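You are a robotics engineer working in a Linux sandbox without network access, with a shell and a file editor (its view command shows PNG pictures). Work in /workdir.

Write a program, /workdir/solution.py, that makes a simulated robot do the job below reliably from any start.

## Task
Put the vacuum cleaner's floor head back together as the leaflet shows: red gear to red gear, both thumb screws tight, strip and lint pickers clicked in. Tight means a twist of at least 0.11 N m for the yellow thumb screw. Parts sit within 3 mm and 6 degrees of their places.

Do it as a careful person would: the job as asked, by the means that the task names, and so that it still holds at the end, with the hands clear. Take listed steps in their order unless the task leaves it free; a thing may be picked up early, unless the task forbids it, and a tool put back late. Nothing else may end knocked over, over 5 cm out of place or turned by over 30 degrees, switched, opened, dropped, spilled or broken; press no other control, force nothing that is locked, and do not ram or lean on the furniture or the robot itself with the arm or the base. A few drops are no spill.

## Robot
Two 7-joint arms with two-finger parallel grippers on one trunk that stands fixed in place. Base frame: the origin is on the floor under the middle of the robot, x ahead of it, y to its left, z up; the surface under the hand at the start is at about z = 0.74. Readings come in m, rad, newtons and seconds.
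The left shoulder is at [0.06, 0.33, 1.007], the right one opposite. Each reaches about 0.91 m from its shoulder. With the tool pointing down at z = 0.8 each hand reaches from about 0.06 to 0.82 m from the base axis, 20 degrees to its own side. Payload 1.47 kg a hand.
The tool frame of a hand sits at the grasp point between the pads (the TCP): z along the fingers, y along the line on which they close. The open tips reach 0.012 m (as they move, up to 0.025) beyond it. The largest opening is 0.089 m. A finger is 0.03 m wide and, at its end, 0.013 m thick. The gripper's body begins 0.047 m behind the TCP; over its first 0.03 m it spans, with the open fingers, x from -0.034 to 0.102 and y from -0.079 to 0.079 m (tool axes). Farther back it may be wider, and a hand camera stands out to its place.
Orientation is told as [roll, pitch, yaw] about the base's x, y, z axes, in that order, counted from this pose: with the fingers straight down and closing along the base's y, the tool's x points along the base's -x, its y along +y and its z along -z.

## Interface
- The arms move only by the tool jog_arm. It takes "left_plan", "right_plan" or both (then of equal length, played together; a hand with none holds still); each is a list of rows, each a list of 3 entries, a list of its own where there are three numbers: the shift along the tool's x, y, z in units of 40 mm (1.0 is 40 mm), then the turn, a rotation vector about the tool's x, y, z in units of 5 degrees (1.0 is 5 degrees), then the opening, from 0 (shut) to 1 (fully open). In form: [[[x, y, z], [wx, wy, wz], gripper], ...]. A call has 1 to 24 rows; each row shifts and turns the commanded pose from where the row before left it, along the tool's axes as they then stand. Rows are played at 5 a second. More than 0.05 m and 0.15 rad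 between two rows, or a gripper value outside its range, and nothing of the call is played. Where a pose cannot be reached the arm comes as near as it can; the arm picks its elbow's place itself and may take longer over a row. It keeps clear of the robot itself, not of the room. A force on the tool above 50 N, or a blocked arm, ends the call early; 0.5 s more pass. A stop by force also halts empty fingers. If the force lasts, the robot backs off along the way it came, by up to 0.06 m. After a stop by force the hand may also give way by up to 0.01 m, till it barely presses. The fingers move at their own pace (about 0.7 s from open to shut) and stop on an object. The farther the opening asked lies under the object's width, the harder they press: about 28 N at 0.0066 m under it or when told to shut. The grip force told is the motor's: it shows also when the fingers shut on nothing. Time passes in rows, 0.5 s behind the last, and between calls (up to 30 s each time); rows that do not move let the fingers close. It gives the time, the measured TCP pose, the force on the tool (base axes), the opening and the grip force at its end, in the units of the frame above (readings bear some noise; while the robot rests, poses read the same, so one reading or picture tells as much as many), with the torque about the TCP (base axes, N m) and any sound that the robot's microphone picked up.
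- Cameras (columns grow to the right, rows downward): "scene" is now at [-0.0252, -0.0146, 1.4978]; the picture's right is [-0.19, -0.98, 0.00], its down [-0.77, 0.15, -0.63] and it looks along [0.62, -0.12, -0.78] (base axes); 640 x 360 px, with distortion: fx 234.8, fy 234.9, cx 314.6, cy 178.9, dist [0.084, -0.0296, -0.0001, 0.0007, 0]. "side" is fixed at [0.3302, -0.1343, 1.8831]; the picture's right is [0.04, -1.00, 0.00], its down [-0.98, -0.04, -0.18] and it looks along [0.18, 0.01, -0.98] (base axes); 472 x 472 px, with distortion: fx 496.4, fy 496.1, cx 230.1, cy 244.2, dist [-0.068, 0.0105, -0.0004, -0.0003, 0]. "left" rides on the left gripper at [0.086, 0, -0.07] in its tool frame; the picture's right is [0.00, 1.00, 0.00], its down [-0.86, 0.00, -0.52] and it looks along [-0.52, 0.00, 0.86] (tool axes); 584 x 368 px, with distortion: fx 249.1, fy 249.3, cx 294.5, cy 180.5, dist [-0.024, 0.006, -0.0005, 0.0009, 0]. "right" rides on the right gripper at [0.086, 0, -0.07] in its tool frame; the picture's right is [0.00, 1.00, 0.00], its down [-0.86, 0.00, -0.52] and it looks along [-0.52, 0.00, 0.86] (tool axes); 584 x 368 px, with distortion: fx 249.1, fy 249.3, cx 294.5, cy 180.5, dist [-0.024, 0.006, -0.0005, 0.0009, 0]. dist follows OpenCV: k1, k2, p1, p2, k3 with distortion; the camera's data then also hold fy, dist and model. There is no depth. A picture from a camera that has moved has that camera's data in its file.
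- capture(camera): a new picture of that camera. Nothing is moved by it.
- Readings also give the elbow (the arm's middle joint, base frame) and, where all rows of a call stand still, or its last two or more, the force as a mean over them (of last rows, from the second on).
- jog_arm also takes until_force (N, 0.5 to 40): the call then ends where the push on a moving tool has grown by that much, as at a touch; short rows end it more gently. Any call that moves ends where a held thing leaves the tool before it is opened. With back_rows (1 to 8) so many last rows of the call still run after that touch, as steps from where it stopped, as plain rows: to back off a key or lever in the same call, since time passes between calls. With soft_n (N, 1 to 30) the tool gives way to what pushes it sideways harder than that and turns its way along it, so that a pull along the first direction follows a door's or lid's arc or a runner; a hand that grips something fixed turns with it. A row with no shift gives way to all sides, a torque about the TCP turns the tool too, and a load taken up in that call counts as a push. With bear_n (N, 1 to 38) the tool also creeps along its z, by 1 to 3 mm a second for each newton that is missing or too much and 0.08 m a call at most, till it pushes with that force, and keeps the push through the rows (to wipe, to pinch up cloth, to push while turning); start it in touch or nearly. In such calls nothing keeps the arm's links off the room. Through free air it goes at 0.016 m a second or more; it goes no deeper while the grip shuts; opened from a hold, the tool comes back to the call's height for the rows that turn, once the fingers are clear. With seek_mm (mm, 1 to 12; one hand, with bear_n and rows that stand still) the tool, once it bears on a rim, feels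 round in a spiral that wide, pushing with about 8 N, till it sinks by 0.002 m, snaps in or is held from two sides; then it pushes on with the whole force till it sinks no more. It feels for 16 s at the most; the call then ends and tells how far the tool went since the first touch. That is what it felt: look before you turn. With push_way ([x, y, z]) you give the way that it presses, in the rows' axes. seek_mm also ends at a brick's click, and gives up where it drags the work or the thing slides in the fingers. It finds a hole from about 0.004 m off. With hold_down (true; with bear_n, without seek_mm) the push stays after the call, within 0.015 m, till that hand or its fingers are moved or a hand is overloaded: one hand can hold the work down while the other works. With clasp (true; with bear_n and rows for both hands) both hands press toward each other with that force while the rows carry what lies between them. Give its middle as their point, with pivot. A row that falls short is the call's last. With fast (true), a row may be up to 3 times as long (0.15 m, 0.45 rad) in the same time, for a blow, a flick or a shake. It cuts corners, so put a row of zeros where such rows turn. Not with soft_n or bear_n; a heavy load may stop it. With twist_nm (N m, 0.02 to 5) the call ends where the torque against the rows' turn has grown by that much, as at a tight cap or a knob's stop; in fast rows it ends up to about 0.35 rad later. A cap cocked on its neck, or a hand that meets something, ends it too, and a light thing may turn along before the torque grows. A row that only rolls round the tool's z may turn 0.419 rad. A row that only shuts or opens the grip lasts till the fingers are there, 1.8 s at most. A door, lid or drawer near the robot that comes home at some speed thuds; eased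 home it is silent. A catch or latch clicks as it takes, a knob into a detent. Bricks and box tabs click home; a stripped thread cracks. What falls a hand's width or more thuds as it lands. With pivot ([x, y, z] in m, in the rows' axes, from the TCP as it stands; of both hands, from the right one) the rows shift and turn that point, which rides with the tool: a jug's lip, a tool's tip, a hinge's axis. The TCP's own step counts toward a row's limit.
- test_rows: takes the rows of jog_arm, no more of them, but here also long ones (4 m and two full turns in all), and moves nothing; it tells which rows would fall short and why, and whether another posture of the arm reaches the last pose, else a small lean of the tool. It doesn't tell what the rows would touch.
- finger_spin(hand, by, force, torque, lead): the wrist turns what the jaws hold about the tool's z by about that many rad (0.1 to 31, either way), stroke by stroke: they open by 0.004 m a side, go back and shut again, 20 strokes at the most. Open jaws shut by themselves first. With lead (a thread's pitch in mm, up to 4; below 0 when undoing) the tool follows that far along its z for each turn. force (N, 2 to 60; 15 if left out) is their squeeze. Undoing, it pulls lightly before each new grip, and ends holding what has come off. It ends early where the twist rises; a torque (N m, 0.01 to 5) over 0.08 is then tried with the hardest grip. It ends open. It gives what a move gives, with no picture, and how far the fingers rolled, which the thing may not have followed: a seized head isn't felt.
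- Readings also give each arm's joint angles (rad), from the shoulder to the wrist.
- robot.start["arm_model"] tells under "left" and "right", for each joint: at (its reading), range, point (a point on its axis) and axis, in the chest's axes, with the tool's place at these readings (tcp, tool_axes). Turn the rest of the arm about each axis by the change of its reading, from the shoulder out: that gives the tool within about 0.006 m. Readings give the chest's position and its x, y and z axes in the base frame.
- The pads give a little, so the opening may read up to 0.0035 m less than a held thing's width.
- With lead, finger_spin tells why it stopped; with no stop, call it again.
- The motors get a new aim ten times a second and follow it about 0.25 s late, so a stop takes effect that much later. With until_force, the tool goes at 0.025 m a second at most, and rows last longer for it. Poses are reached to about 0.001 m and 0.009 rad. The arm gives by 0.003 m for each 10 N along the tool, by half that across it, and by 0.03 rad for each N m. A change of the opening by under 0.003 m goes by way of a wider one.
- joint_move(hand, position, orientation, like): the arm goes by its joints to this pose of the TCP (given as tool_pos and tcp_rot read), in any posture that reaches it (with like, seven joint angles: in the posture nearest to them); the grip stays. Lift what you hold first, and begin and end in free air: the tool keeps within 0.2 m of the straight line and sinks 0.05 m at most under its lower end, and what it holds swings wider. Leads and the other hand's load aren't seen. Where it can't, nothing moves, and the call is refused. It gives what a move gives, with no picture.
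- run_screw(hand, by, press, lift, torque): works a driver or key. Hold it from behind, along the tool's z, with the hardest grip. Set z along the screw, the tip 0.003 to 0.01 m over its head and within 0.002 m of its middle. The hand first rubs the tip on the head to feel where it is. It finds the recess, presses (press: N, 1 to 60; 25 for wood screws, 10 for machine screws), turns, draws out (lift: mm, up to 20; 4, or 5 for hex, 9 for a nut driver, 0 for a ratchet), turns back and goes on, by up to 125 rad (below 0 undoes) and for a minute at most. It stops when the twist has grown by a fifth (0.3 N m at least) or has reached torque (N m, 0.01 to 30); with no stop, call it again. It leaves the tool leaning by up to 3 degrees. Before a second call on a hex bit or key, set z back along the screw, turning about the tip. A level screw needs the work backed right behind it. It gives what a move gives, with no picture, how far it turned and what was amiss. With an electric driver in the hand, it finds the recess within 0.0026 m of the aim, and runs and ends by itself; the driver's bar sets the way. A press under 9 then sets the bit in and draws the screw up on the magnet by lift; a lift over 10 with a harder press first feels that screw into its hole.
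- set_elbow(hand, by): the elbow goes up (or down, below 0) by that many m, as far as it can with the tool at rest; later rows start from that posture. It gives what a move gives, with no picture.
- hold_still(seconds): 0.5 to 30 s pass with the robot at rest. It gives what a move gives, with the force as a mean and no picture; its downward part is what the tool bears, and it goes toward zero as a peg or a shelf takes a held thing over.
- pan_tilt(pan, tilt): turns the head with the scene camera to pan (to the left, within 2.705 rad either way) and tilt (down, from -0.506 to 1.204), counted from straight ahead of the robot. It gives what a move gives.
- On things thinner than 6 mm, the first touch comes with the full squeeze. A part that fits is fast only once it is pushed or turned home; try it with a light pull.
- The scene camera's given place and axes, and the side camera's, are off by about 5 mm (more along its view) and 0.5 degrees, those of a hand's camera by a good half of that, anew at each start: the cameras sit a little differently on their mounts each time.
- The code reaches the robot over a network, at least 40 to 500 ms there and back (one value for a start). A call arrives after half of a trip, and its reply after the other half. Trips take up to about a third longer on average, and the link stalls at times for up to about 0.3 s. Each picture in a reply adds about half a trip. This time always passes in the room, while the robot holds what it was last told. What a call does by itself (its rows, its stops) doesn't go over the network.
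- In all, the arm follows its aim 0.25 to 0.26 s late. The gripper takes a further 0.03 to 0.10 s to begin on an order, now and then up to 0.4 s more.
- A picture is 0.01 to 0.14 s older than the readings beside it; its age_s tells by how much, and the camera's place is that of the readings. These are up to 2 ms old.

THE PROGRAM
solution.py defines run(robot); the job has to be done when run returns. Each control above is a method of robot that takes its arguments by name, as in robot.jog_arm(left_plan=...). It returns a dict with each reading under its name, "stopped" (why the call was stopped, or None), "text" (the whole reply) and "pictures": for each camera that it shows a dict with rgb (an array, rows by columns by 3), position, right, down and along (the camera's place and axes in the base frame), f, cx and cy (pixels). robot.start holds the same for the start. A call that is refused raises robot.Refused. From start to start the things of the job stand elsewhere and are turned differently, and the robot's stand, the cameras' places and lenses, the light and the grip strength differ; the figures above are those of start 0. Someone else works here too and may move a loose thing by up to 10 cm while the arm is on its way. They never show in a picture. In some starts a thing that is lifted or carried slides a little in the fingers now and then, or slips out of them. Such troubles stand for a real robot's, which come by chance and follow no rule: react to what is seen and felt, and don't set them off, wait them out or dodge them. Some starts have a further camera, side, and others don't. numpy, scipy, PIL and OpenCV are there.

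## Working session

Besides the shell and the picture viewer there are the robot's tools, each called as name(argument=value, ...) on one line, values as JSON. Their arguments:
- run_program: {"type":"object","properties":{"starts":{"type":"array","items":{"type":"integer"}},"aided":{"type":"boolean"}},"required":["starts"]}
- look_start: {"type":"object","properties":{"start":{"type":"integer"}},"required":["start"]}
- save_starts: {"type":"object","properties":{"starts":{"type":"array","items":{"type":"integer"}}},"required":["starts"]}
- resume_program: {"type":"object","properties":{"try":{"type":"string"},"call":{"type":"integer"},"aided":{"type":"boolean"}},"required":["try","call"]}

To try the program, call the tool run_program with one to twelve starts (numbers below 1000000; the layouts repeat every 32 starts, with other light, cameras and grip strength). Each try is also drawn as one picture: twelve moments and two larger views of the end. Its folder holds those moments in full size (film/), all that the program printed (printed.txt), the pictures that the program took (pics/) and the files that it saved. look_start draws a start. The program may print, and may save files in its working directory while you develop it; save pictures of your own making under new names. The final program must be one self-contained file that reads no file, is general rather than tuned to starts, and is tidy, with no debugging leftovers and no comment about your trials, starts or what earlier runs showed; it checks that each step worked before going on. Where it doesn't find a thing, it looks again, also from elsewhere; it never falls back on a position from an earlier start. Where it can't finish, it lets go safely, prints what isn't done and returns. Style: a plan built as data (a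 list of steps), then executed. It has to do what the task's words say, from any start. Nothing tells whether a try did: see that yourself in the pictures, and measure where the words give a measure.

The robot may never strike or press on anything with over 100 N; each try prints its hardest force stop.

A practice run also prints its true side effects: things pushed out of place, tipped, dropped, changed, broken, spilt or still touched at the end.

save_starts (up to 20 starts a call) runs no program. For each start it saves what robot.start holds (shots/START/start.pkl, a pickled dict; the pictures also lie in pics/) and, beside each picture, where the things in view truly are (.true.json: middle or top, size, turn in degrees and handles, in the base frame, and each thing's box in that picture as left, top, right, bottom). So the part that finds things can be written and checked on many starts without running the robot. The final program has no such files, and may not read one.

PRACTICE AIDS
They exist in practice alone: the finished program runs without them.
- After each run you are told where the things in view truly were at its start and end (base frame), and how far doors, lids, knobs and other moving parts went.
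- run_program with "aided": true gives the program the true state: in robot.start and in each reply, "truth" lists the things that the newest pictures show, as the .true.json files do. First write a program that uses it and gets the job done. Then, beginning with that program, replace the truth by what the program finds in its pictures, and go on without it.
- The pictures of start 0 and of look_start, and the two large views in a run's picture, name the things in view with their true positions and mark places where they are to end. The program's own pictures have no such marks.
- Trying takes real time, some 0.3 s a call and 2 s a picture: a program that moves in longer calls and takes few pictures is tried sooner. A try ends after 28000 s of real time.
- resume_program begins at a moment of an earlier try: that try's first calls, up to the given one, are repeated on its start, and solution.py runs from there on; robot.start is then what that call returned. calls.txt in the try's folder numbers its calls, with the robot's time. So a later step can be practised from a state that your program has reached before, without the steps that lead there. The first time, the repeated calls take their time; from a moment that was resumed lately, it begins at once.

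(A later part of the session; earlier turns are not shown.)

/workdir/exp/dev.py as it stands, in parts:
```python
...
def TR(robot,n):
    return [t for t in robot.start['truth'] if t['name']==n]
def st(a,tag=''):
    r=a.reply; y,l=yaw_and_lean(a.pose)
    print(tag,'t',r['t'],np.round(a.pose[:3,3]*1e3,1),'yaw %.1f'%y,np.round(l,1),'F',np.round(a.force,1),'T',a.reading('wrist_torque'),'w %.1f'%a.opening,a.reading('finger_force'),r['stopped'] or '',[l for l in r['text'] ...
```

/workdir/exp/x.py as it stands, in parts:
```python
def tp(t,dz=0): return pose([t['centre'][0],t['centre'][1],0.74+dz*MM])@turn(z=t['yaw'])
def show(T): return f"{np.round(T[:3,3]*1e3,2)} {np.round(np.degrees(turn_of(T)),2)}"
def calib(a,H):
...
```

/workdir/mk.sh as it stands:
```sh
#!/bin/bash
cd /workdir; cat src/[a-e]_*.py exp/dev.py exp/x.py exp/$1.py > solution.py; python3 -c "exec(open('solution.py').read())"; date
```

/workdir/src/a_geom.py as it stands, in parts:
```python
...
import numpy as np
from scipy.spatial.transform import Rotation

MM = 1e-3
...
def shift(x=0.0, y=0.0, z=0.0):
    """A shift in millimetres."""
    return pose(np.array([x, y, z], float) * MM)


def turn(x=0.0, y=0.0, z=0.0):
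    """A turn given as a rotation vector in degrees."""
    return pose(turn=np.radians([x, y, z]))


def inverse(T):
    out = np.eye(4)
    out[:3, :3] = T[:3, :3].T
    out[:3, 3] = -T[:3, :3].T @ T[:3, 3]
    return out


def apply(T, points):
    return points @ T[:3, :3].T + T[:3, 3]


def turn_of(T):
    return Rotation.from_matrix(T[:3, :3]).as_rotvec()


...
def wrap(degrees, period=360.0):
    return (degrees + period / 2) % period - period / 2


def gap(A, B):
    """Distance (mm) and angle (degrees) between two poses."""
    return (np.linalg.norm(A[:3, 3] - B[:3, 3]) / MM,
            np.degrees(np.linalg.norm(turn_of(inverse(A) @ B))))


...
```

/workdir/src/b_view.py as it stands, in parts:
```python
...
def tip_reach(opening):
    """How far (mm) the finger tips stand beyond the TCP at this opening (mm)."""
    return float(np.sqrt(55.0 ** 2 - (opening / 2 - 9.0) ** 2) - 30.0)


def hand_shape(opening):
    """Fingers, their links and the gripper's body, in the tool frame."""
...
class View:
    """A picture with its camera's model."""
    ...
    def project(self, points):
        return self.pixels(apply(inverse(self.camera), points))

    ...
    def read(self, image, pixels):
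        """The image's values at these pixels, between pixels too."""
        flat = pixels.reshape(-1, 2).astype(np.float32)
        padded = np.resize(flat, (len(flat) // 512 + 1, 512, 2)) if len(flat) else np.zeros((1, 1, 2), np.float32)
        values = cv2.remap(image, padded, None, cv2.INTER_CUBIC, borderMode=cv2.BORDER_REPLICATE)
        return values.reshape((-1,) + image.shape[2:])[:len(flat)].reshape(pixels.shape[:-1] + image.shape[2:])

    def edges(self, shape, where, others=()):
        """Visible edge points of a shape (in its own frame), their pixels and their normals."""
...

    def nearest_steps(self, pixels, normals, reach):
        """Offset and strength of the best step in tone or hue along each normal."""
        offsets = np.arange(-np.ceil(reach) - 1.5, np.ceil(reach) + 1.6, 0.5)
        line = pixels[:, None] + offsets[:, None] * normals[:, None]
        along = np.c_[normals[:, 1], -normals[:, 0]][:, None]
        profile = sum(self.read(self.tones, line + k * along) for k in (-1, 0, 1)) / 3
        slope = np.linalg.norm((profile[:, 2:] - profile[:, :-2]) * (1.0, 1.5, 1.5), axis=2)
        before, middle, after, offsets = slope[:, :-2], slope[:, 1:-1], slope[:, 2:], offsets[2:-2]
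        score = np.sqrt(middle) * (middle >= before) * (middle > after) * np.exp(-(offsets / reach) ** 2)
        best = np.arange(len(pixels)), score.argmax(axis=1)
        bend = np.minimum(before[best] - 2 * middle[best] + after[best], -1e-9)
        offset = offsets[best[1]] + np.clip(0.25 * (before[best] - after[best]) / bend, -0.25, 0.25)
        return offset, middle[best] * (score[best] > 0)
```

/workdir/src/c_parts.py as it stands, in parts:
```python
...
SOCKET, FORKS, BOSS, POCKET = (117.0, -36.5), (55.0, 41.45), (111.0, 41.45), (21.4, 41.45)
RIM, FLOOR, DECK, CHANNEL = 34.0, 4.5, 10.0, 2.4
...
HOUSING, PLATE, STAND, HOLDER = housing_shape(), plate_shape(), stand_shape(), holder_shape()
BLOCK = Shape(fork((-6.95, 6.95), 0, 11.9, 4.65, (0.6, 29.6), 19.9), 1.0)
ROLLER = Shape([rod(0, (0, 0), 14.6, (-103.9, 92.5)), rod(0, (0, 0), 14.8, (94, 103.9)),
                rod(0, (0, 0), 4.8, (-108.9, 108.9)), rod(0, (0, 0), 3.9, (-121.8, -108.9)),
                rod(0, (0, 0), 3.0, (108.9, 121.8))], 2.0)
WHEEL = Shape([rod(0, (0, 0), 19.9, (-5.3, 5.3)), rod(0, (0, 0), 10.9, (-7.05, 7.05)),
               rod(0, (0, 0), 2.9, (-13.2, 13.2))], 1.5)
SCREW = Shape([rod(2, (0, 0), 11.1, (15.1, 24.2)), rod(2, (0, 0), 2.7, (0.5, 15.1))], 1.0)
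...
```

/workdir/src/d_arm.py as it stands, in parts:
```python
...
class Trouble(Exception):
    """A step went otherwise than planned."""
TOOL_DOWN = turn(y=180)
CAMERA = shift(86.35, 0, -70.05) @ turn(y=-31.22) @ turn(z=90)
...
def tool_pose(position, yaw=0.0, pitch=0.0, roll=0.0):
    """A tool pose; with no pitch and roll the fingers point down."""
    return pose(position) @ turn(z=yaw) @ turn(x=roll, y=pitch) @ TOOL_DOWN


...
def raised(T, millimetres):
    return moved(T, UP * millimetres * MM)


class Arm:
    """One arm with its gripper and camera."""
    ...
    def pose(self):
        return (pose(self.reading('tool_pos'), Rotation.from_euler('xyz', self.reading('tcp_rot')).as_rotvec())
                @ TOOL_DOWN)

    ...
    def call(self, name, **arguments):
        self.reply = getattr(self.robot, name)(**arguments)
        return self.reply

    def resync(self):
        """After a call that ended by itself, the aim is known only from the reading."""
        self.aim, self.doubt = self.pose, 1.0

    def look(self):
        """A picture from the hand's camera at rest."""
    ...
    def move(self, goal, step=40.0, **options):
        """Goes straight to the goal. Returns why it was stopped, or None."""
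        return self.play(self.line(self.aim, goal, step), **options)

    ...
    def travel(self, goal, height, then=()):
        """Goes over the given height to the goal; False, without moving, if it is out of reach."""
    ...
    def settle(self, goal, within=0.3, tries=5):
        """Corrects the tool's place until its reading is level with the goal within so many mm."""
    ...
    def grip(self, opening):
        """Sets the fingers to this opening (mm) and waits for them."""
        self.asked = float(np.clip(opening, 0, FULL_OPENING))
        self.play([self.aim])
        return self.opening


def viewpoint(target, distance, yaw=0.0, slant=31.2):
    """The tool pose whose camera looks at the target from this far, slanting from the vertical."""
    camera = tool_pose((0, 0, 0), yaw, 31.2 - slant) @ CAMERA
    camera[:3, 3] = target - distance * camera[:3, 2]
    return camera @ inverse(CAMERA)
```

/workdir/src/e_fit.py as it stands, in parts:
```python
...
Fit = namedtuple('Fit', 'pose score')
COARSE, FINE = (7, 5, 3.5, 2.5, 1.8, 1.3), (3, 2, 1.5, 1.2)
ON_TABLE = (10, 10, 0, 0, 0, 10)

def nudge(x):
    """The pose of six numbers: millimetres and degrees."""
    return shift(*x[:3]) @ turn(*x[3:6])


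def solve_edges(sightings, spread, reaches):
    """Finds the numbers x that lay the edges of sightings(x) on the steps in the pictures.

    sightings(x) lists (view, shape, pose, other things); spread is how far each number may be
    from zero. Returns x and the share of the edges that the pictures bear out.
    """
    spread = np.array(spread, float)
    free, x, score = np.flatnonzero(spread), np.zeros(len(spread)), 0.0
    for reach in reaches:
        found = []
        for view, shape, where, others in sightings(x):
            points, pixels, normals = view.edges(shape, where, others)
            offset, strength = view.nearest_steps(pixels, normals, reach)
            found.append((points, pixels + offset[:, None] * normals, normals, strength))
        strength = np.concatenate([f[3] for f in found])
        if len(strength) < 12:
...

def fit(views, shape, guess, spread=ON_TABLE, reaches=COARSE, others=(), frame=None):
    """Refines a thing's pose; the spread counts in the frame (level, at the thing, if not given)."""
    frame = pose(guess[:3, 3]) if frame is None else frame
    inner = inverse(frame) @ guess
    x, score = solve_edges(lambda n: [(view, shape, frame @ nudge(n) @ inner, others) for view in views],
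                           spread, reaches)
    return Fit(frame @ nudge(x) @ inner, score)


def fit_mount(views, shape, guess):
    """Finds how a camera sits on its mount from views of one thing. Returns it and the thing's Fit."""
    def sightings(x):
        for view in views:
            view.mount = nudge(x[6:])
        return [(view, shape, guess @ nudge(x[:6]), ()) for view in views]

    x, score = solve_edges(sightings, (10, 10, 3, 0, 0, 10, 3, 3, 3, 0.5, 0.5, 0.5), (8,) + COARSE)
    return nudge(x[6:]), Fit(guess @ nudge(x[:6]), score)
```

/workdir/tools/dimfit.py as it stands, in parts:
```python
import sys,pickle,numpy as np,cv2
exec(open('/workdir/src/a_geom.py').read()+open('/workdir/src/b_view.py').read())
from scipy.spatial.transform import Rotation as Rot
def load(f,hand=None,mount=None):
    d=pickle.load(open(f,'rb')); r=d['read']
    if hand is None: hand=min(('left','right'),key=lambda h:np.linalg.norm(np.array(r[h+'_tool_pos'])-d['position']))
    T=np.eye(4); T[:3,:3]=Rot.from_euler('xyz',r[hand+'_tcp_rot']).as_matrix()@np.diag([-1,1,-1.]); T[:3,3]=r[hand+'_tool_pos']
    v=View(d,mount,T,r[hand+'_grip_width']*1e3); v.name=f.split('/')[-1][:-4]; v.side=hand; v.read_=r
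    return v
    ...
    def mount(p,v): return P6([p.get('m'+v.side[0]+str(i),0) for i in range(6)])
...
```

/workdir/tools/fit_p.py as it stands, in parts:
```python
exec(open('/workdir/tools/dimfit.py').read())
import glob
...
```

View /workdir/runs/009_start30/film.png

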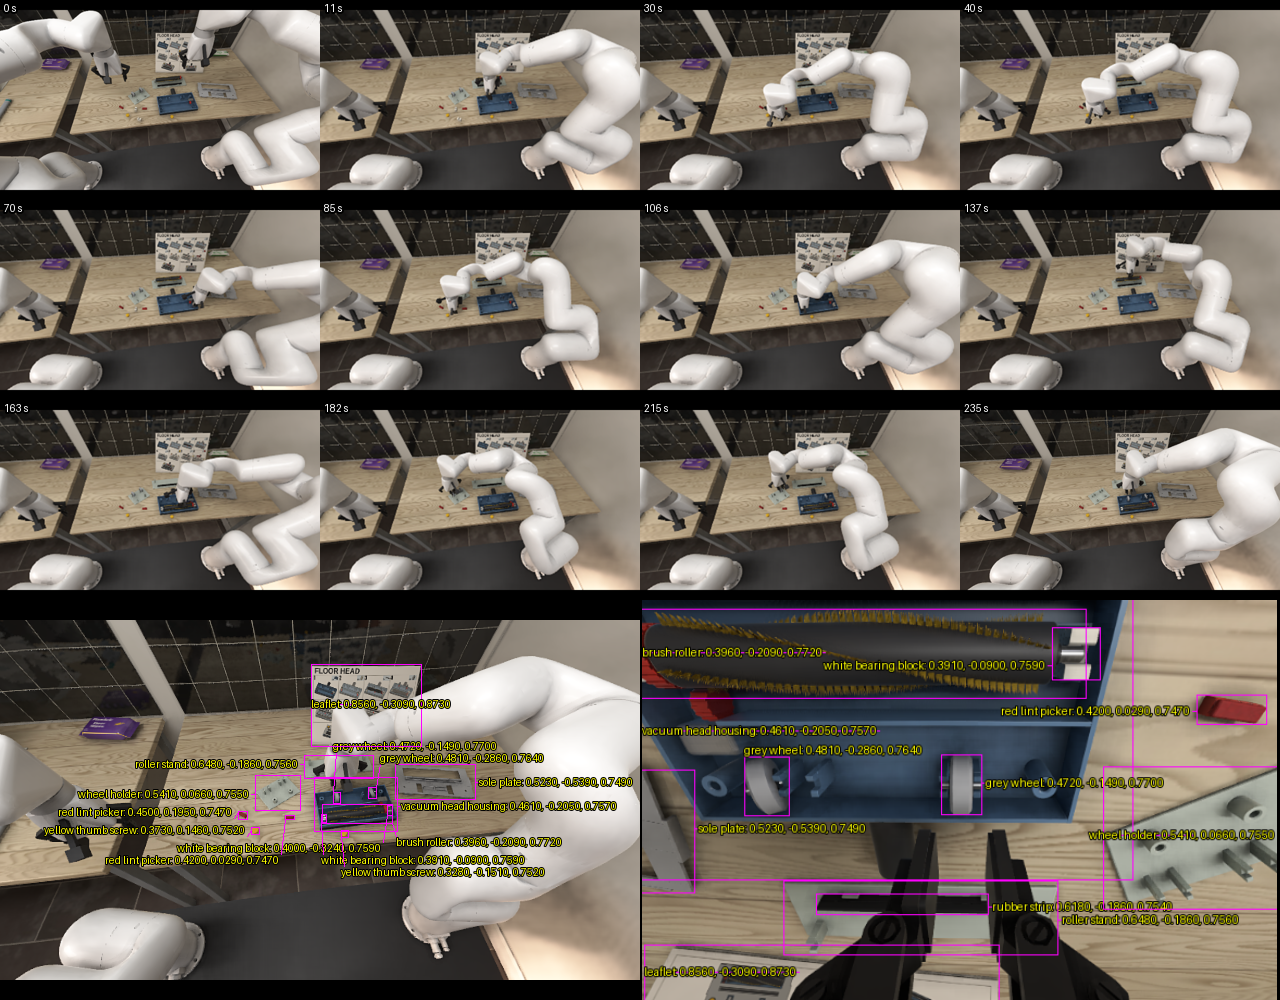

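```bash
cd /workdir && cat tools/mont.py && cat > tools/pk.py <<'E'
# pk.py out cols scale crop|- files.pkl
import sys,pickle,cv2,numpy as np
out,cols,sc,crop=sys.argv[1],int(sys.argv[2]),float(sys.argv[3]),sys.argv[4]
ims=[]
for f in sys.argv[5:]:
    im=np.asarray(pickle.load(open(f,'rb'))['rgb'])[...,::-1]
    if crop!='-':
        x0,y0,x1,y1=map(int,crop.split(',')); im=im[y0:y1,x0:x1]
    im=cv2.resize(im,None,fx=sc,fy=sc,interpolation=cv2.INTER_CUBIC)
    cv2.putText(im,f.split('/')[-1][:-4],(4,14),0,0.5,(0,255,255),1); ims.append(im)
h=max(i.shape[0] for i in ims); w=max(i.shape[1] for i in ims)
ims=[np.pad(i,((0,h-i.shape[0]),(0,w-i.shape[1]),(0,0))) for i in ims]
while len(ims)%cols: ims.append(ims[0]*0)
cv2.imwrite(out,np.vstack([np.hstack(ims[i:i+cols]) for i in range(0,len(ims),cols)]))
E
cd runs/009_start30; python3 ../../tools/pk.py ../../view/a.png 2 2.2 140,100,450,330 W0_over.pkl W1_over.pkl B0_over.pkl R_over.pkl; cat calls.txt | sed -n 128,150p | cut -c1-250
```

```text
import cv2,sys,numpy as np,os
# mont.py out cols scale [crop=x0,y0,x1,y1] files...
out,cols,sc=sys.argv[1],int(sys.argv[2]),float(sys.argv[3]); fs=sys.argv[4:]
crop=None
if fs[0].startswith('crop='): crop=list(map(int,fs[0][5:].split(','))); fs=fs[1:]
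ims=[]
for f in fs:
    im=cv2.imread(f)
    if crop: im=im[crop[1]:crop[3],crop[0]:crop[2]]
    im=cv2.resize(im,None,fx=sc,fy=sc,interpolation=cv2.INTER_CUBIC if sc>1 else cv2.INTER_AREA)
    cv2.putText(im,os.path.basename(f)[:-4],(3,14),0,0.5,(0,0,255),1); ims.append(im)
h=max(i.shape[0] for i in ims); w=max(i.shape[1] for i in ims)
ims=[cv2.copyMakeBorder(i,0,h-i.shape[0],0,w-i.shape[1],0) for i in ims]
while len(ims)%cols: ims.append(ims[0]*0)
cv2.imwrite(out,np.vstack([np.hstack(ims[i:i+cols]) for i in range(0,len(ims),cols)]))
128 188.1 s jog_arm
129 189.2 s jog_arm
130 189.5 s capture
131 190.9 s jog_arm
132 191.8 s jog_arm
133 192.7 s jog_arm
134 193.6 s jog_arm
135 194.4 s jog_arm
136 195.3 s jog_arm
137 196.5 s jog_arm
138 197.7 s jog_arm
139 199.3 s jog_arm
140 200.4 s jog_arm
141 200.6 s capture
142 201.0 s test_rows
143 203.8 s jog_arm
144 204.9 s jog_arm
145 205.0 s capture
146 206.3 s jog_arm
147 207.2 s jog_arm
148 208.1 s jog_arm
149 209.5 s jog_arm
150 210.4 s jog_arm
```

View /workdir/view/a.png

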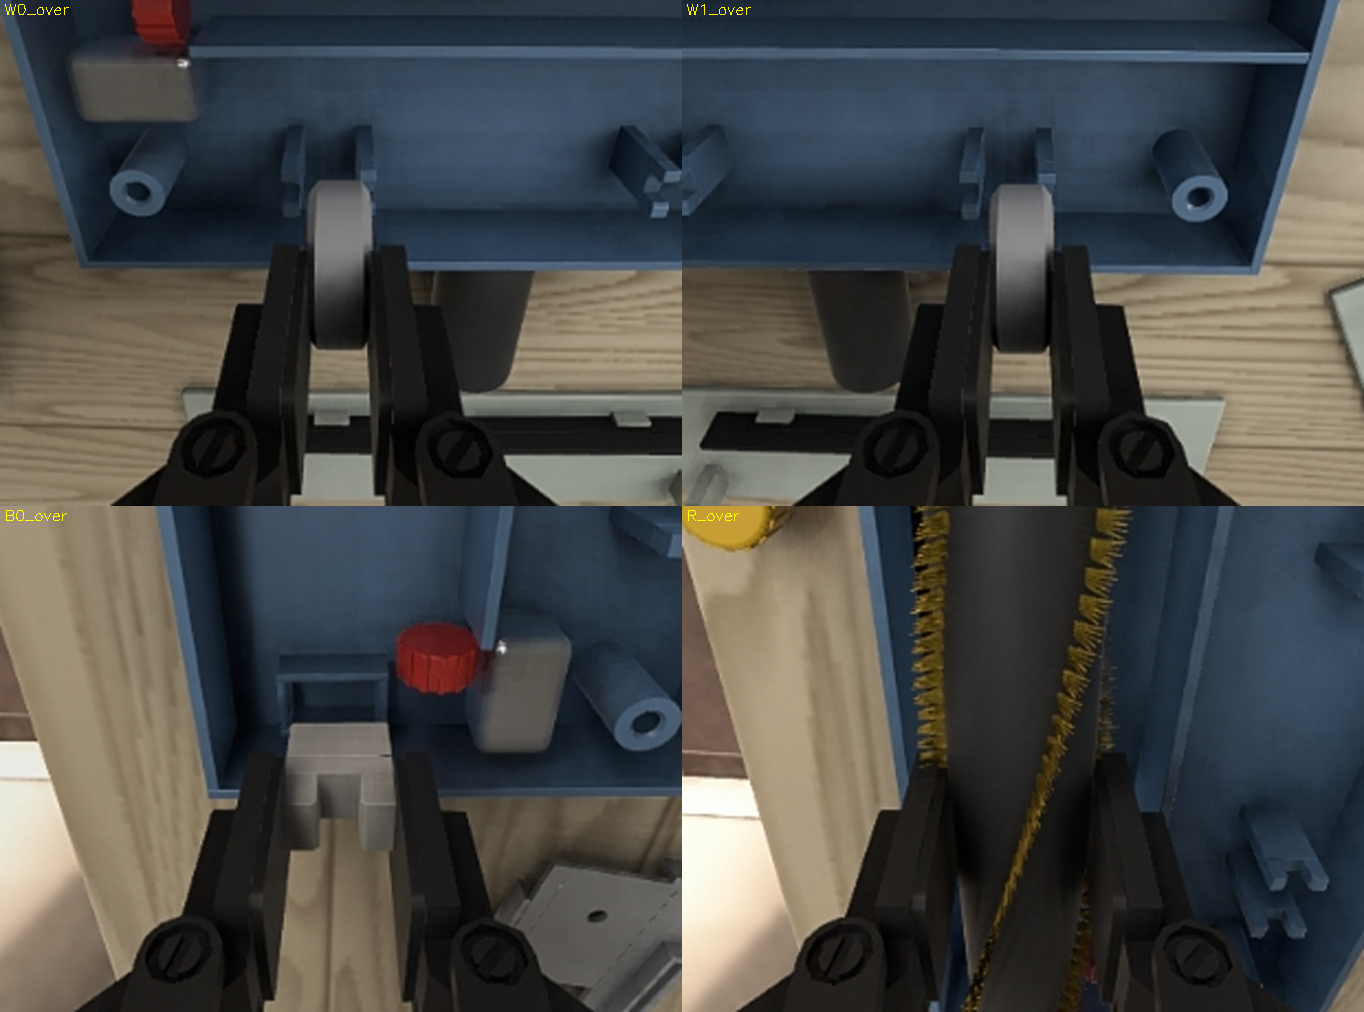

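```bash
cd /workdir && cat > tools/base.py <<'E'
import glob,pickle,sys,os
sys.path.insert(0,'/workdir/tools')
for _f in sorted(glob.glob('/workdir/src/[a-y]_*.py')): exec(compile(open(_f).read(),_f,'exec'))
def load(f):
    d=pickle.load(open(f,'rb')); v=View(d,d['mount'],np.eye(4),d['opening']); v.told=d['told']; v.tool=v.told@inverse(CAMERA); v.d=d; v.name=os.path.basename(f)[:-4]; return v
def show(T): return f"{np.round(T[:3,3]*1e3,2)} {np.round(np.degrees(turn_of(T)),2)}"
def draw(v,items,sc=3,crop=None):
    im=cv2.resize(v.rgb[...,::-1],None,fx=sc,fy=sc,interpolation=cv2.INTER_CUBIC)
    cols=[(0,255,0),(255,0,255),(0,255,255),(255,255,0),(0,0,255)]
    for k,(s,T) in enumerate(items):
        _,px,_=v.edges(s,T,[it for j,it in enumerate(items) if j!=k])
        for p in px: cv2.circle(im,tuple(np.round(((p+.5)*sc-.5)*4).astype(int)),4,cols[k%5],-1,cv2.LINE_AA,2)
    if crop: im=im[int(crop[1]*sc):int(crop[3]*sc),int(crop[0]*sc):int(crop[2]*sc)]
    im=im.copy(); cv2.putText(im,v.name,(4,14),0,0.5,(0,255,255),1)
    return im
def mont(ims,cols,out='/workdir/view/a.png'):
    h=max(i.shape[0] for i in ims); w=max(i.shape[1] for i in ims)
    ims=[np.pad(i,((0,h-i.shape[0]),(0,w-i.shape[1]),(0,0))) for i in ims]
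    while len(ims)%cols: ims.append(ims[0]*0)
    cv2.imwrite(out,np.vstack([np.hstack(ims[i:i+cols]) for i in range(0,len(ims),cols)]))
E
cat > tools/t.py <<'E'
exec(open('/workdir/tools/base.py').read())
d='/workdir/runs/009_start30/'
H=pose(np.array([432.02,-203.01,740.22])*MM)@turn(z=-88.18)
ims=[]
for n in ['W0_over','W1_over']:
    v=load(d+n+'.pkl'); print(show(v.tool), v.d['read']['right_tool_pos'],v.d['read']['right_tcp_rot'])
    W=v.tool@shift(z=tip_reach(12)+9)@TOOL_DOWN@turn(z=90)
    ims.append(draw(v,[(HOUSING,H),(WHEEL,W)],4,(180,110,400,300)))
v=load(d+'R_after.pkl'); ims.append(draw(v,[],1.5))
v=load(d+'W1_after.pkl'); ims.append(draw(v,[],1.5))
mont(ims,2)
E
python3 tools/t.py
```

```text
[ 475.2  -257.37  840.66] [   3.19 -179.81   -0.73] [0.4751, -0.2575, 0.8406] [0.007, 0.002, 0.037]
[ 471.15 -145.96  840.05] [ 3.5500e+00 -1.7965e+02  9.0000e-02] [0.4709, -0.1459, 0.8404] [-0.002, 0.004, 0.04]
```

View /workdir/view/a.png

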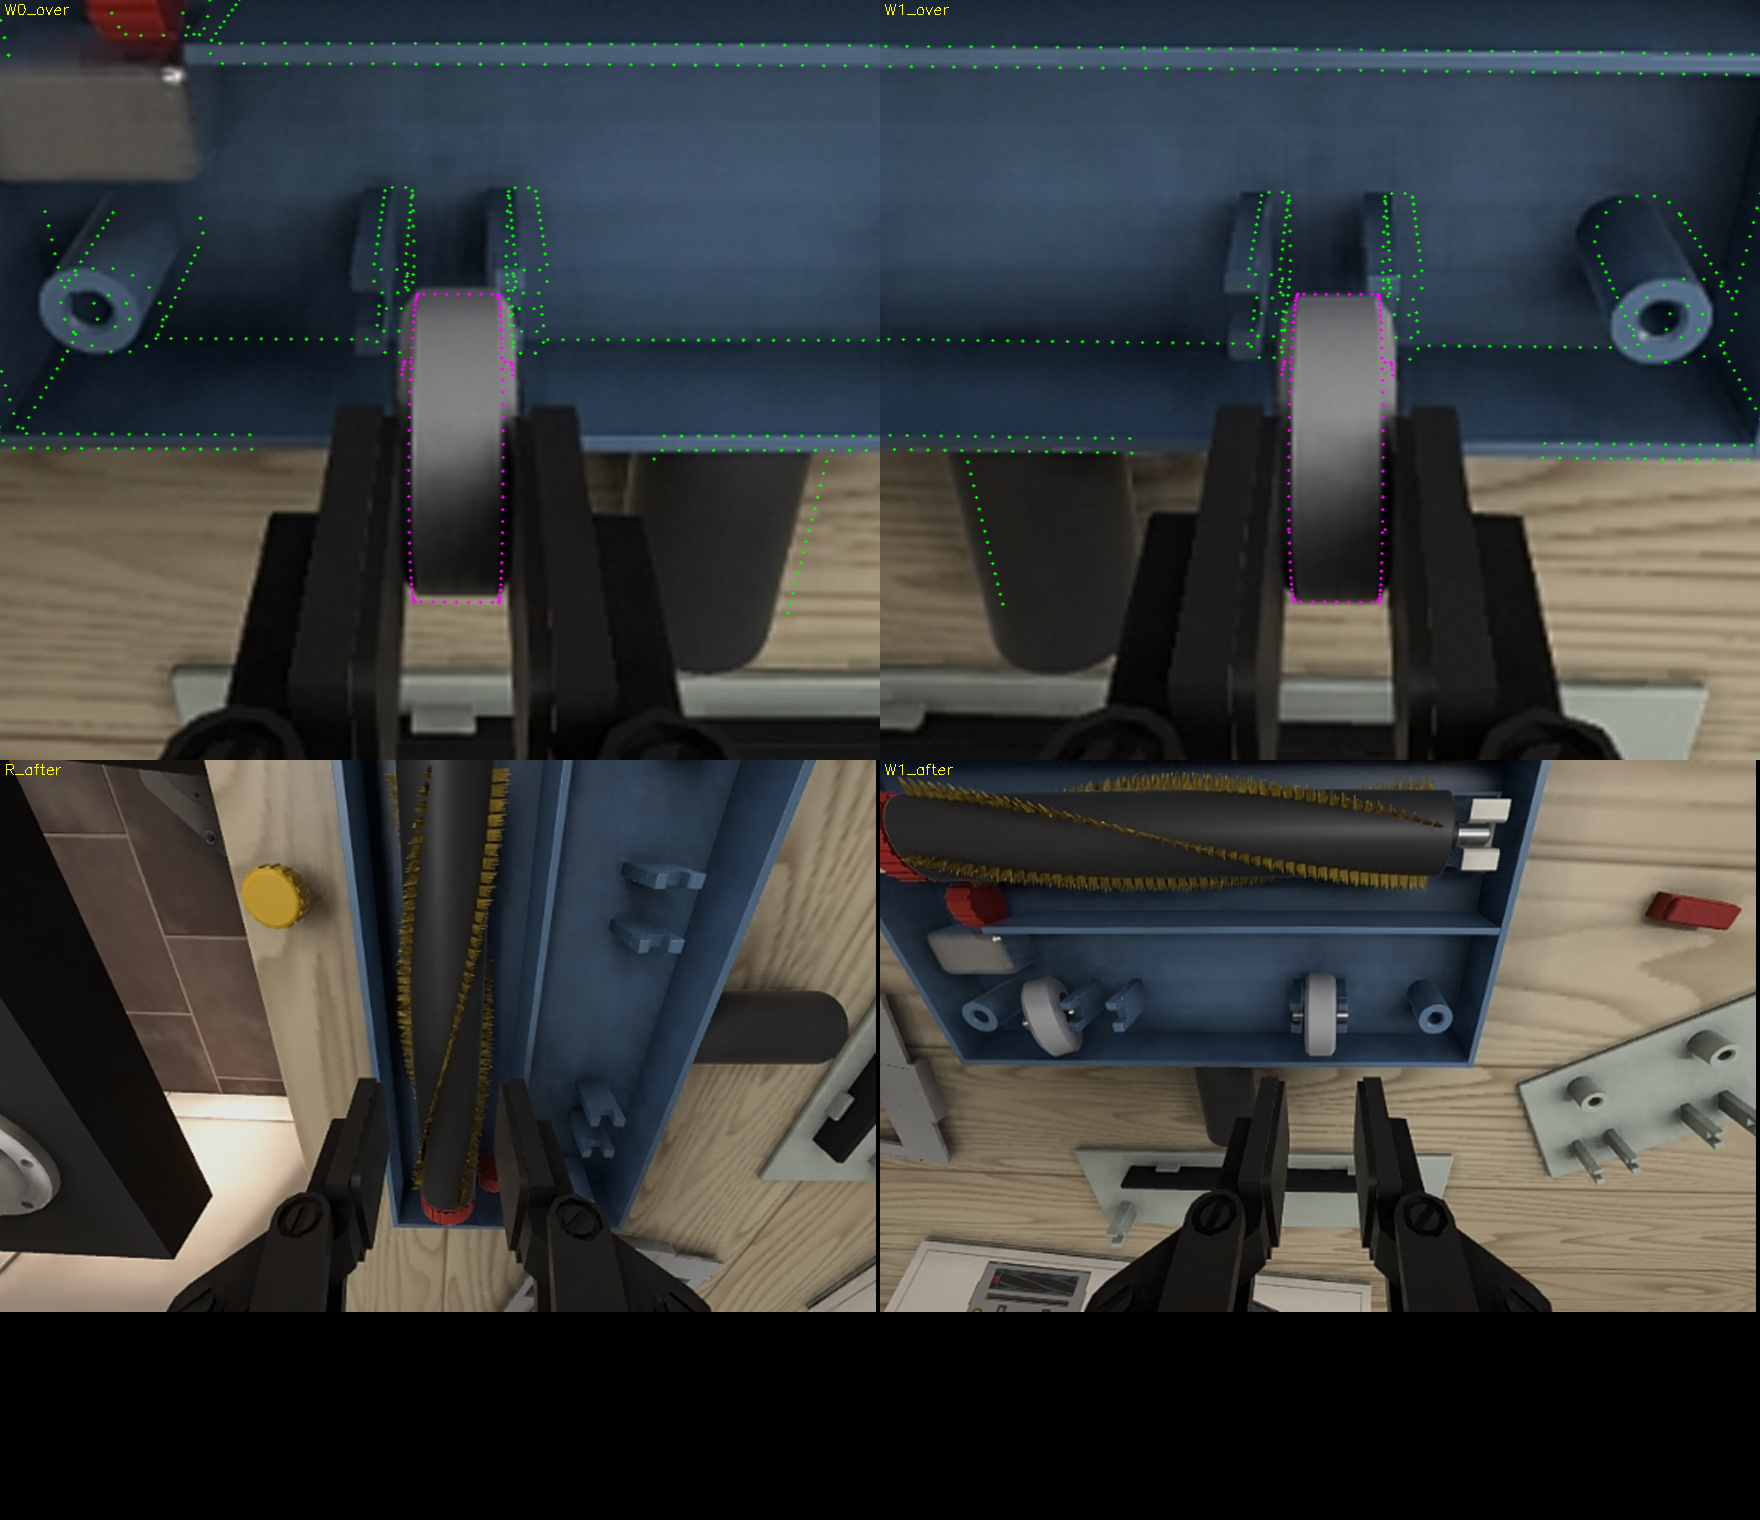

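```bash
cd /workdir
python3 - <<'E'
import re
p='src/b_view.py'; s=open(p).read()
i=s.index('    def nearest_steps')
s=s[:i]+'''    def steps(self, pixels, normals, reach):
        """Offsets along the normals and the strength of each step in tone or hue that lies there."""
        offsets = np.arange(-np.ceil(reach) - 1.5, np.ceil(reach) + 1.6, 0.5)
        line = pixels[:, None] + offsets[:, None] * normals[:, None]
        along = np.c_[normals[:, 1], -normals[:, 0]][:, None]
        profile = sum(self.read(self.tones, line + k * along) for k in (-1, 0, 1)) / 3
        slope = np.linalg.norm((profile[:, 2:] - profile[:, :-2]) * (1.0, 1.5, 1.5), axis=2)
        before, middle, after = slope[:, :-2], slope[:, 1:-1], slope[:, 2:]
        bend = np.minimum(before - 2 * middle + after, -1e-9)
        return (offsets[2:-2] + np.clip(0.25 * (before - after) / bend, -0.25, 0.25),
                middle * (middle >= before) * (middle > after))

    def nearest_steps(self, pixels, normals, reach):
        """Offset and strength of the best step along each normal."""
        offsets, strength = self.steps(pixels, normals, reach)
        best = np.arange(len(pixels)), (np.sqrt(strength) * np.exp(-(offsets / reach) ** 2)).argmax(axis=1)
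        return offsets[best], strength[best]
'''
open(p,'w').write(s)
p='src/e_fit.py'; s=open(p).read()
i=s.index('def fit(views'); j=s.index('def fit_mount')
s=s[:i]+'''def lock_on(views, shape, placed, spread, others):
    """Searches a grid within the spread for the numbers x at which placed(x) suits the pictures best."""
    free = np.argsort(spread)[-3:]
    free = free[np.array(spread)[free] > 0]
    slopes, support = [], []
    for view in views:
        points, pixels, normals = view.edges(shape, placed(np.zeros(6)), others)
        points, pixels, normals = (a[::len(points) // 500 + 1] for a in (points, pixels, normals))
        slopes.append(np.array([((view.project(apply(placed(0.01 * np.eye(6)[k]), points)) - pixels)
                                 * normals).sum(axis=1) / 0.01 for k in free]).T)
        strength = np.clip((view.steps(pixels, normals, LOCK_REACH)[1] - 0.02) / 0.1, 0, 1)
        support.append(grey_dilation(strength, structure=[[-0.6, -0.25, -0.05, 0, -0.05, -0.25, -0.6]]))
    slopes, support = np.vstack(slopes), np.pad(np.vstack(support), ((0, 0), (1, 1)))
    x = np.zeros(6)
    if len(slopes) >= 12:
        counts = np.clip(np.array(spread)[free] * np.percentile(np.abs(slopes), 90, axis=0) / 1.2, 1, 11).astype(int)
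        grid = np.array(list(itertools.product(*(np.linspace(-1, 1, 2 * n + 1) for n in counts))))
        offsets = (grid * np.array(spread)[free] @ slopes.T).astype(np.float32)
        columns = np.clip(2 * offsets + support.shape[1] / 2, 0, support.shape[1] - 1).astype(np.int16)
        merit = support[np.arange(len(slopes)), columns].mean(axis=1) - 0.01 * (grid ** 2).sum(axis=1)
        x[free] = grid[merit.argmax()] * np.array(spread)[free]
    return x


def fit(views, shape, guess, spread=ON_TABLE, others=(), frame=None):
    """Refines a thing's pose; the spread counts in the frame (level, at the thing, if not given)."""
    frame = pose(guess[:3, 3]) if frame is None else frame
    inner = inverse(frame) @ guess

    def placed(x):
        return frame @ nudge(x) @ inner

    start = lock_on(views, shape, placed, spread, others)
    x, score = solve_edges(lambda n: [(view, shape, placed(n), others) for view in views], spread, FINE, start)
    return Fit(placed(x), score)


'''+s[j:]
s=s.replace("def solve_edges(sightings, spread, reaches):","def solve_edges(sightings, spread, reaches, start=0.0):")
s=s.replace("np.flatnonzero(spread), np.zeros(len(spread)), 0.0","np.flatnonzero(spread), np.zeros(len(spread)) + start, 0.0")
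s=s.replace("ON_TABLE = (10, 10, 0, 0, 0, 10)","ON_TABLE = (8, 8, 0, 0, 0, 5)\nLOCK_REACH = 24")
s=s.replace("(3, 2, 1.5, 1.2)","(2.5, 1.8, 1.4, 1.2)")
open(p,'w').write(s)
p='src/a_geom.py'; s=open(p).read()
s=s.replace("from scipy.spatial","from scipy.ndimage import grey_dilation\nfrom scipy.spatial")
open(p,'w').write(s)
E
cat > tools/t.py <<'E'
exec(open('/workdir/tools/base.py').read())
import time
d='/workdir/runs/009_start30/'
H=pose(np.array([432.02,-203.01,740.22])*MM)@turn(z=-88.18)
ims=[]
for n in ['B0_over','B0_after','B1_over','B1_after','R_over','R_after','W0_over','W0_after','W1_over','W1_after']:
    v=load(d+n+'.pkl'); t=time.time()
    f=fit([v],HOUSING,H,(6,6,0,0,0,3)); print(n,show(f.pose),round(f.score,2),round(time.time()-t,2))
H=f.pose
for s in (1,-1):
  f=fit([v],BLOCK,H@shift(s*117,-36.5,4.5),(2,2,3,0,0,0),[(HOUSING,H)]); print(show(inverse(H)@f.pose),f.score)
f=fit([v],WHEEL,H@shift(-55,41.45,30.2),(2,2,3,0,0,0),[(HOUSING,H)]); print(show(inverse(H)@f.pose),f.score)
f=fit([v],ROLLER,H@shift(0,-36.5,28.5),(5,2,5,0,3,1),[(HOUSING,H)],H@shift(0,-36.5,28.5)); print(show(inverse(H)@f.pose),f.score)
mont([draw(v,[(HOUSING,H),(ROLLER,f.pose)],2.5,(0,0,584,230))],1)
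E
python3 tools/t.py
```

```text
B0_over [ 431.84 -203.71  740.22] [  0.     0.   -87.74] 0.75 0.35
B0_after [ 431.55 -203.73  740.22] [  0.    0.  -86.8] 0.74 0.23
B1_over [ 431.5  -204.04  740.22] [  0.    0.  -86.8] 0.75 0.25
B1_after [ 432.15 -206.75  740.22] [  0.     0.   -88.13] 0.76 0.25
R_over [ 432.2  -206.74  740.22] [  0.     0.   -88.08] 0.64 0.23
R_after [ 432.19 -206.67  740.22] [  0.     0.   -88.17] 0.72 0.27
W0_over [ 432.13 -206.43  740.22] [  0.     0.   -88.19] 0.74 0.24
W0_after [ 432.15 -206.76  740.22] [  0.     0.   -88.11] 0.77 0.26
W1_over [ 432.18 -206.91  740.22] [  0.     0.   -88.12] 0.67 0.26
W1_after [ 432.08 -206.37  740.22] [  0.     0.   -87.99] 0.7 0.28
[116.71 -34.25   4.12] [0. 0. 0.] 0.37616272086714175
[-116.56  -36.89    6.86] [0. 0. 0.] 0.751694636486704
[-56.03  40.97  31.36] [0. 0. 0.] 0.6429033057869235
[  1.67 -36.32  32.16] [ 0.   -1.56  0.29] 0.6413560333250279
```

View /workdir/view/a.png

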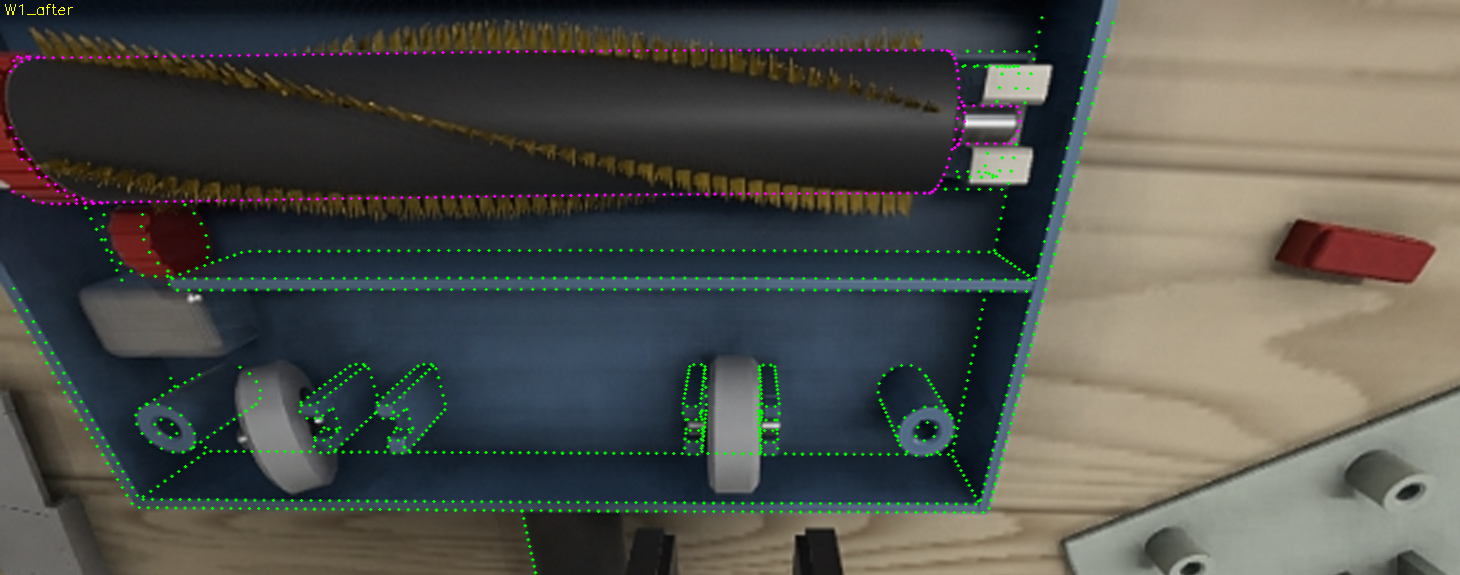

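```bash
cd /workdir && cat > exp/x.py <<'E'

def tp(t,dz=0): return pose([t['centre'][0],t['centre'][1],0.74+dz*MM])@turn(z=t['yaw'])
def show(T): return f"{np.round(T[:3,3]*1e3,2)} {np.round(np.degrees(turn_of(T)),2)}"
def calib(a,H):
    c=apply(H,np.array([0,0,.025])); s=-1 if a.side=='right' else 1; V=[]
    for y,sl,d in [(30,5,.2),(120,45,.2),(240,25,.2)]:
        assert a.travel(viewpoint(c,d,s*y,sl),0.84); V.append(a.look())
    a.mount,f=fit_mount(V,HOUSING,H); print('mount',show(a.mount),'H',show(f.pose),f.score); return f.pose
def grasp_at(T,top,depth,width,yaw,at=(0,0)):
    return T@shift(*at,top-depth+tip_reach(width))@turn(z=yaw)@TOOL_DOWN
def inhand(a,v,shape,rel,others=(),spread=(3,.5,2,.5,2,.5)):
    v.hand=hand_shape(a.opening+4)
    f=fit([v],shape,v.tool@rel,spread,others,v.tool@shift(z=20))
    r=inverse(v.tool)@f.pose; d=inverse(shift(z=20))@r@inverse(rel)@shift(z=20)
    print('  inhand change',show(d),'score %.2f'%f.score); return r
def pick(a,shape,T,top,depth,width,yaws,name,spread=ON_TABLE,pre=16,others=(),squeeze=None,at=(0,0),turned=False,hs=(3,.5,2,.5,2,.5)):
    T0=T
    for yaw in yaws:
        if turned: T=T0@turn(z=yaw); yaw=0
        g=grasp_at(T,top,depth,width,yaw,at); a.asked=width+pre
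        if a.travel(raised(g,depth+20),0.85): break
    else: raise Trouble('reach')
    v=a.look(name+'_pre'); f=fit([v],shape,T,spread,others=others); print(name,'found',show(f.pose),'%.2f'%f.score); T=f.pose
    g=grasp_at(T,top,depth,width,yaw,at); a.settle(raised(g,depth+3),0.5); a.move(g,4,until_force=5); a.settle(g,0.4); st(a,' down')
    a.grip(0 if squeeze is None else width-squeeze); st(a,' shut'); rel=inverse(a.pose)@T
    a.move(raised(g,30),10); st(a,' up')
    return inhand(a,a.look(name+'_held'),shape,rel,spread=hs),yaw
def over(a,shape,rel,H,seat,clear,name,base=HOUSING,others=(),hs=(3,.5,2,.5,2,.5)):
    if not a.travel(raised(H@seat@inverse(rel),clear+6),0.87): return None
    v=a.look(name+'_over'); rel=inhand(a,v,shape,rel,spread=hs)
    f=fit([v],base,H,(5,5,0,0,0,3),[(shape,v.tool@rel)]+list(others)); print('  H',show(f.pose),'%.2f'%f.score); H=f.pose
    g=H@seat@inverse(rel); a.settle(raised(g,clear),0.25); return g,H,rel
def err(a,g,tag): st(a,tag+' err '+str(np.round((a.pose[:3,3]-g[:3,3])*1e3,1))+' %.2f'%gap(a.pose,g)[1])
def leave(a,w,name):
    a.grip(w); a.move(raised(a.pose,45),10); return a.look(name+'_after')
E
sed -i "s/r\['stopped'\] or '',\[l/[l/" exp/dev.py
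cat > exp/e6.py <<'E'
def run(robot):
    L,R=Arm(robot,'left'),Arm(robot,'right')
    L.travel(tool_pose((0.3,0.45,0.95),20),0.9)
    H=calib(R,tp(TR(robot,'vacuum head housing')[0])@shift(y=-28.5))
    a=R
    for k,t in enumerate(TR(robot,'white bearing block')):
        rel,yaw=pick(a,BLOCK,tp(t),29.6,9,24,sorted((0,180),key=lambda y:abs(wrap(t['yaw']+y+90))),f'B{k}',at=(-3,0),turned=True)
        s=(1,-1)[k]
        seat=shift(s*SOCKET[0],SOCKET[1],FLOOR)@turn(z=(0 if s>0 else 180))
        g,H,rel=over(a,BLOCK,rel,H,seat,15,f'B{k}'); err(a,g,' hover')
        a.move(raised(g,-2),2,until_force=5); err(a,g,' pushed')
        v=leave(a,29,f'B{k}'); f=fit([v],BLOCK,H@seat,(2,2,2,2,2,2),[(HOUSING,H)]); print('  placed',show(inverse(H@seat)@f.pose),f.score)
    t=TR(robot,'brush roller')[0]
    rel,yaw=pick(a,ROLLER,tp(t,30),15,20,30,(0,),'R',(8,8,1,0,0,3),pre=12,at=(-42,0))
    seat=shift(0,SOCKET[1],28.5)
    g,H,rel=over(a,ROLLER,rel,H,seat,13,'R'); err(a,g,' hover')
    a.move(raised(g,-2),2,until_force=5); err(a,g,' pushed')
    v=leave(a,33,'R'); f=fit([v],ROLLER,H@seat,(2,2,2,0,2,2),[(HOUSING,H)]); print('  placed',show(inverse(H@seat)@f.pose),f.score)
    for k,t in enumerate(TR(robot,'grey wheel')):
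        rel,yaw=pick(a,WHEEL,tp(t,28),20,11,14,(90,),f'W{k}',(8,8,0,0,0,3),pre=12,hs=(3,.5,2,.5,0,.5))
        seat=shift((1,-1)[k]*FORKS[0],FORKS[1],30.2)
        g,H,rel=over(a,WHEEL,rel,H,seat,27,f'W{k}',hs=(3,.5,2,.5,0,.5)); err(a,g,' hover')
        a.move(raised(g,-2),2,until_force=5); err(a,g,' pushed')
        v=leave(a,22,f'W{k}'); f=fit([v],WHEEL,H@seat,(2,2,2,0,2,2),[(HOUSING,H)]); print('  placed',show(inverse(H@seat)@f.pose),f.score)
    t=TR(robot,'sole plate')[0]
    rel,yaw=pick(a,PLATE,tp(t),17.7,6.7,11.5,(0,),'S',(8,8,0,0,0,3),pre=12,at=(-45,CHANNEL))
    seat=shift(z=27)
    g,H,rel=over(a,PLATE,rel,H,seat,22,'S'); err(a,g,' hover')
    a.move(raised(g,-2),2,until_force=8); err(a,g,' pushed')
    v=leave(a,22,'S'); f=fit([v],PLATE,H@seat,(3,3,3,2,2,2)); print('  placed',show(inverse(H@seat)@f.pose),f.score)
    print('H',H.tolist(),'mount',a.mount.tolist())
    P=H@seat
    for k,t in enumerate(TR(robot,'yellow thumb screw')[:1]):
        rel,yaw=pick(a,SCREW,tp(dict(t,yaw=-90)),24.5,8,22,(0,),f'Y{k}',(8,8,0,0,0,0),pre=14,hs=(3,.5,2,0,0,0))
        seat=shift((1,-1)[k]*BOSS[0],BOSS[1],DECK-15)
        g,P,rel=over(a,SCREW,rel,P,seat,19,f'Y{k}',PLATE,hs=(3,.5,2,0,0,0)); err(a,g,' hover')
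        a.move(raised(g,-2),2,until_force=5); err(a,g,' pushed')
        a.look('Y_in')
        for i in range(2):
            r=a.call('finger_spin',hand='right',by=6.3,force=15,torque=0.14,lead=1.0); a.resync(); print(r['text']); err(a,g,' spun')
            v=a.look(f'Y_spun{i}'); f=fit([v],SCREW,P@seat,(1,1,10,0,0,0)); print('  placed',show(inverse(P@seat)@f.pose),f.score)
E
./mk.sh e6
```

```text
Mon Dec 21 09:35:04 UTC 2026
```

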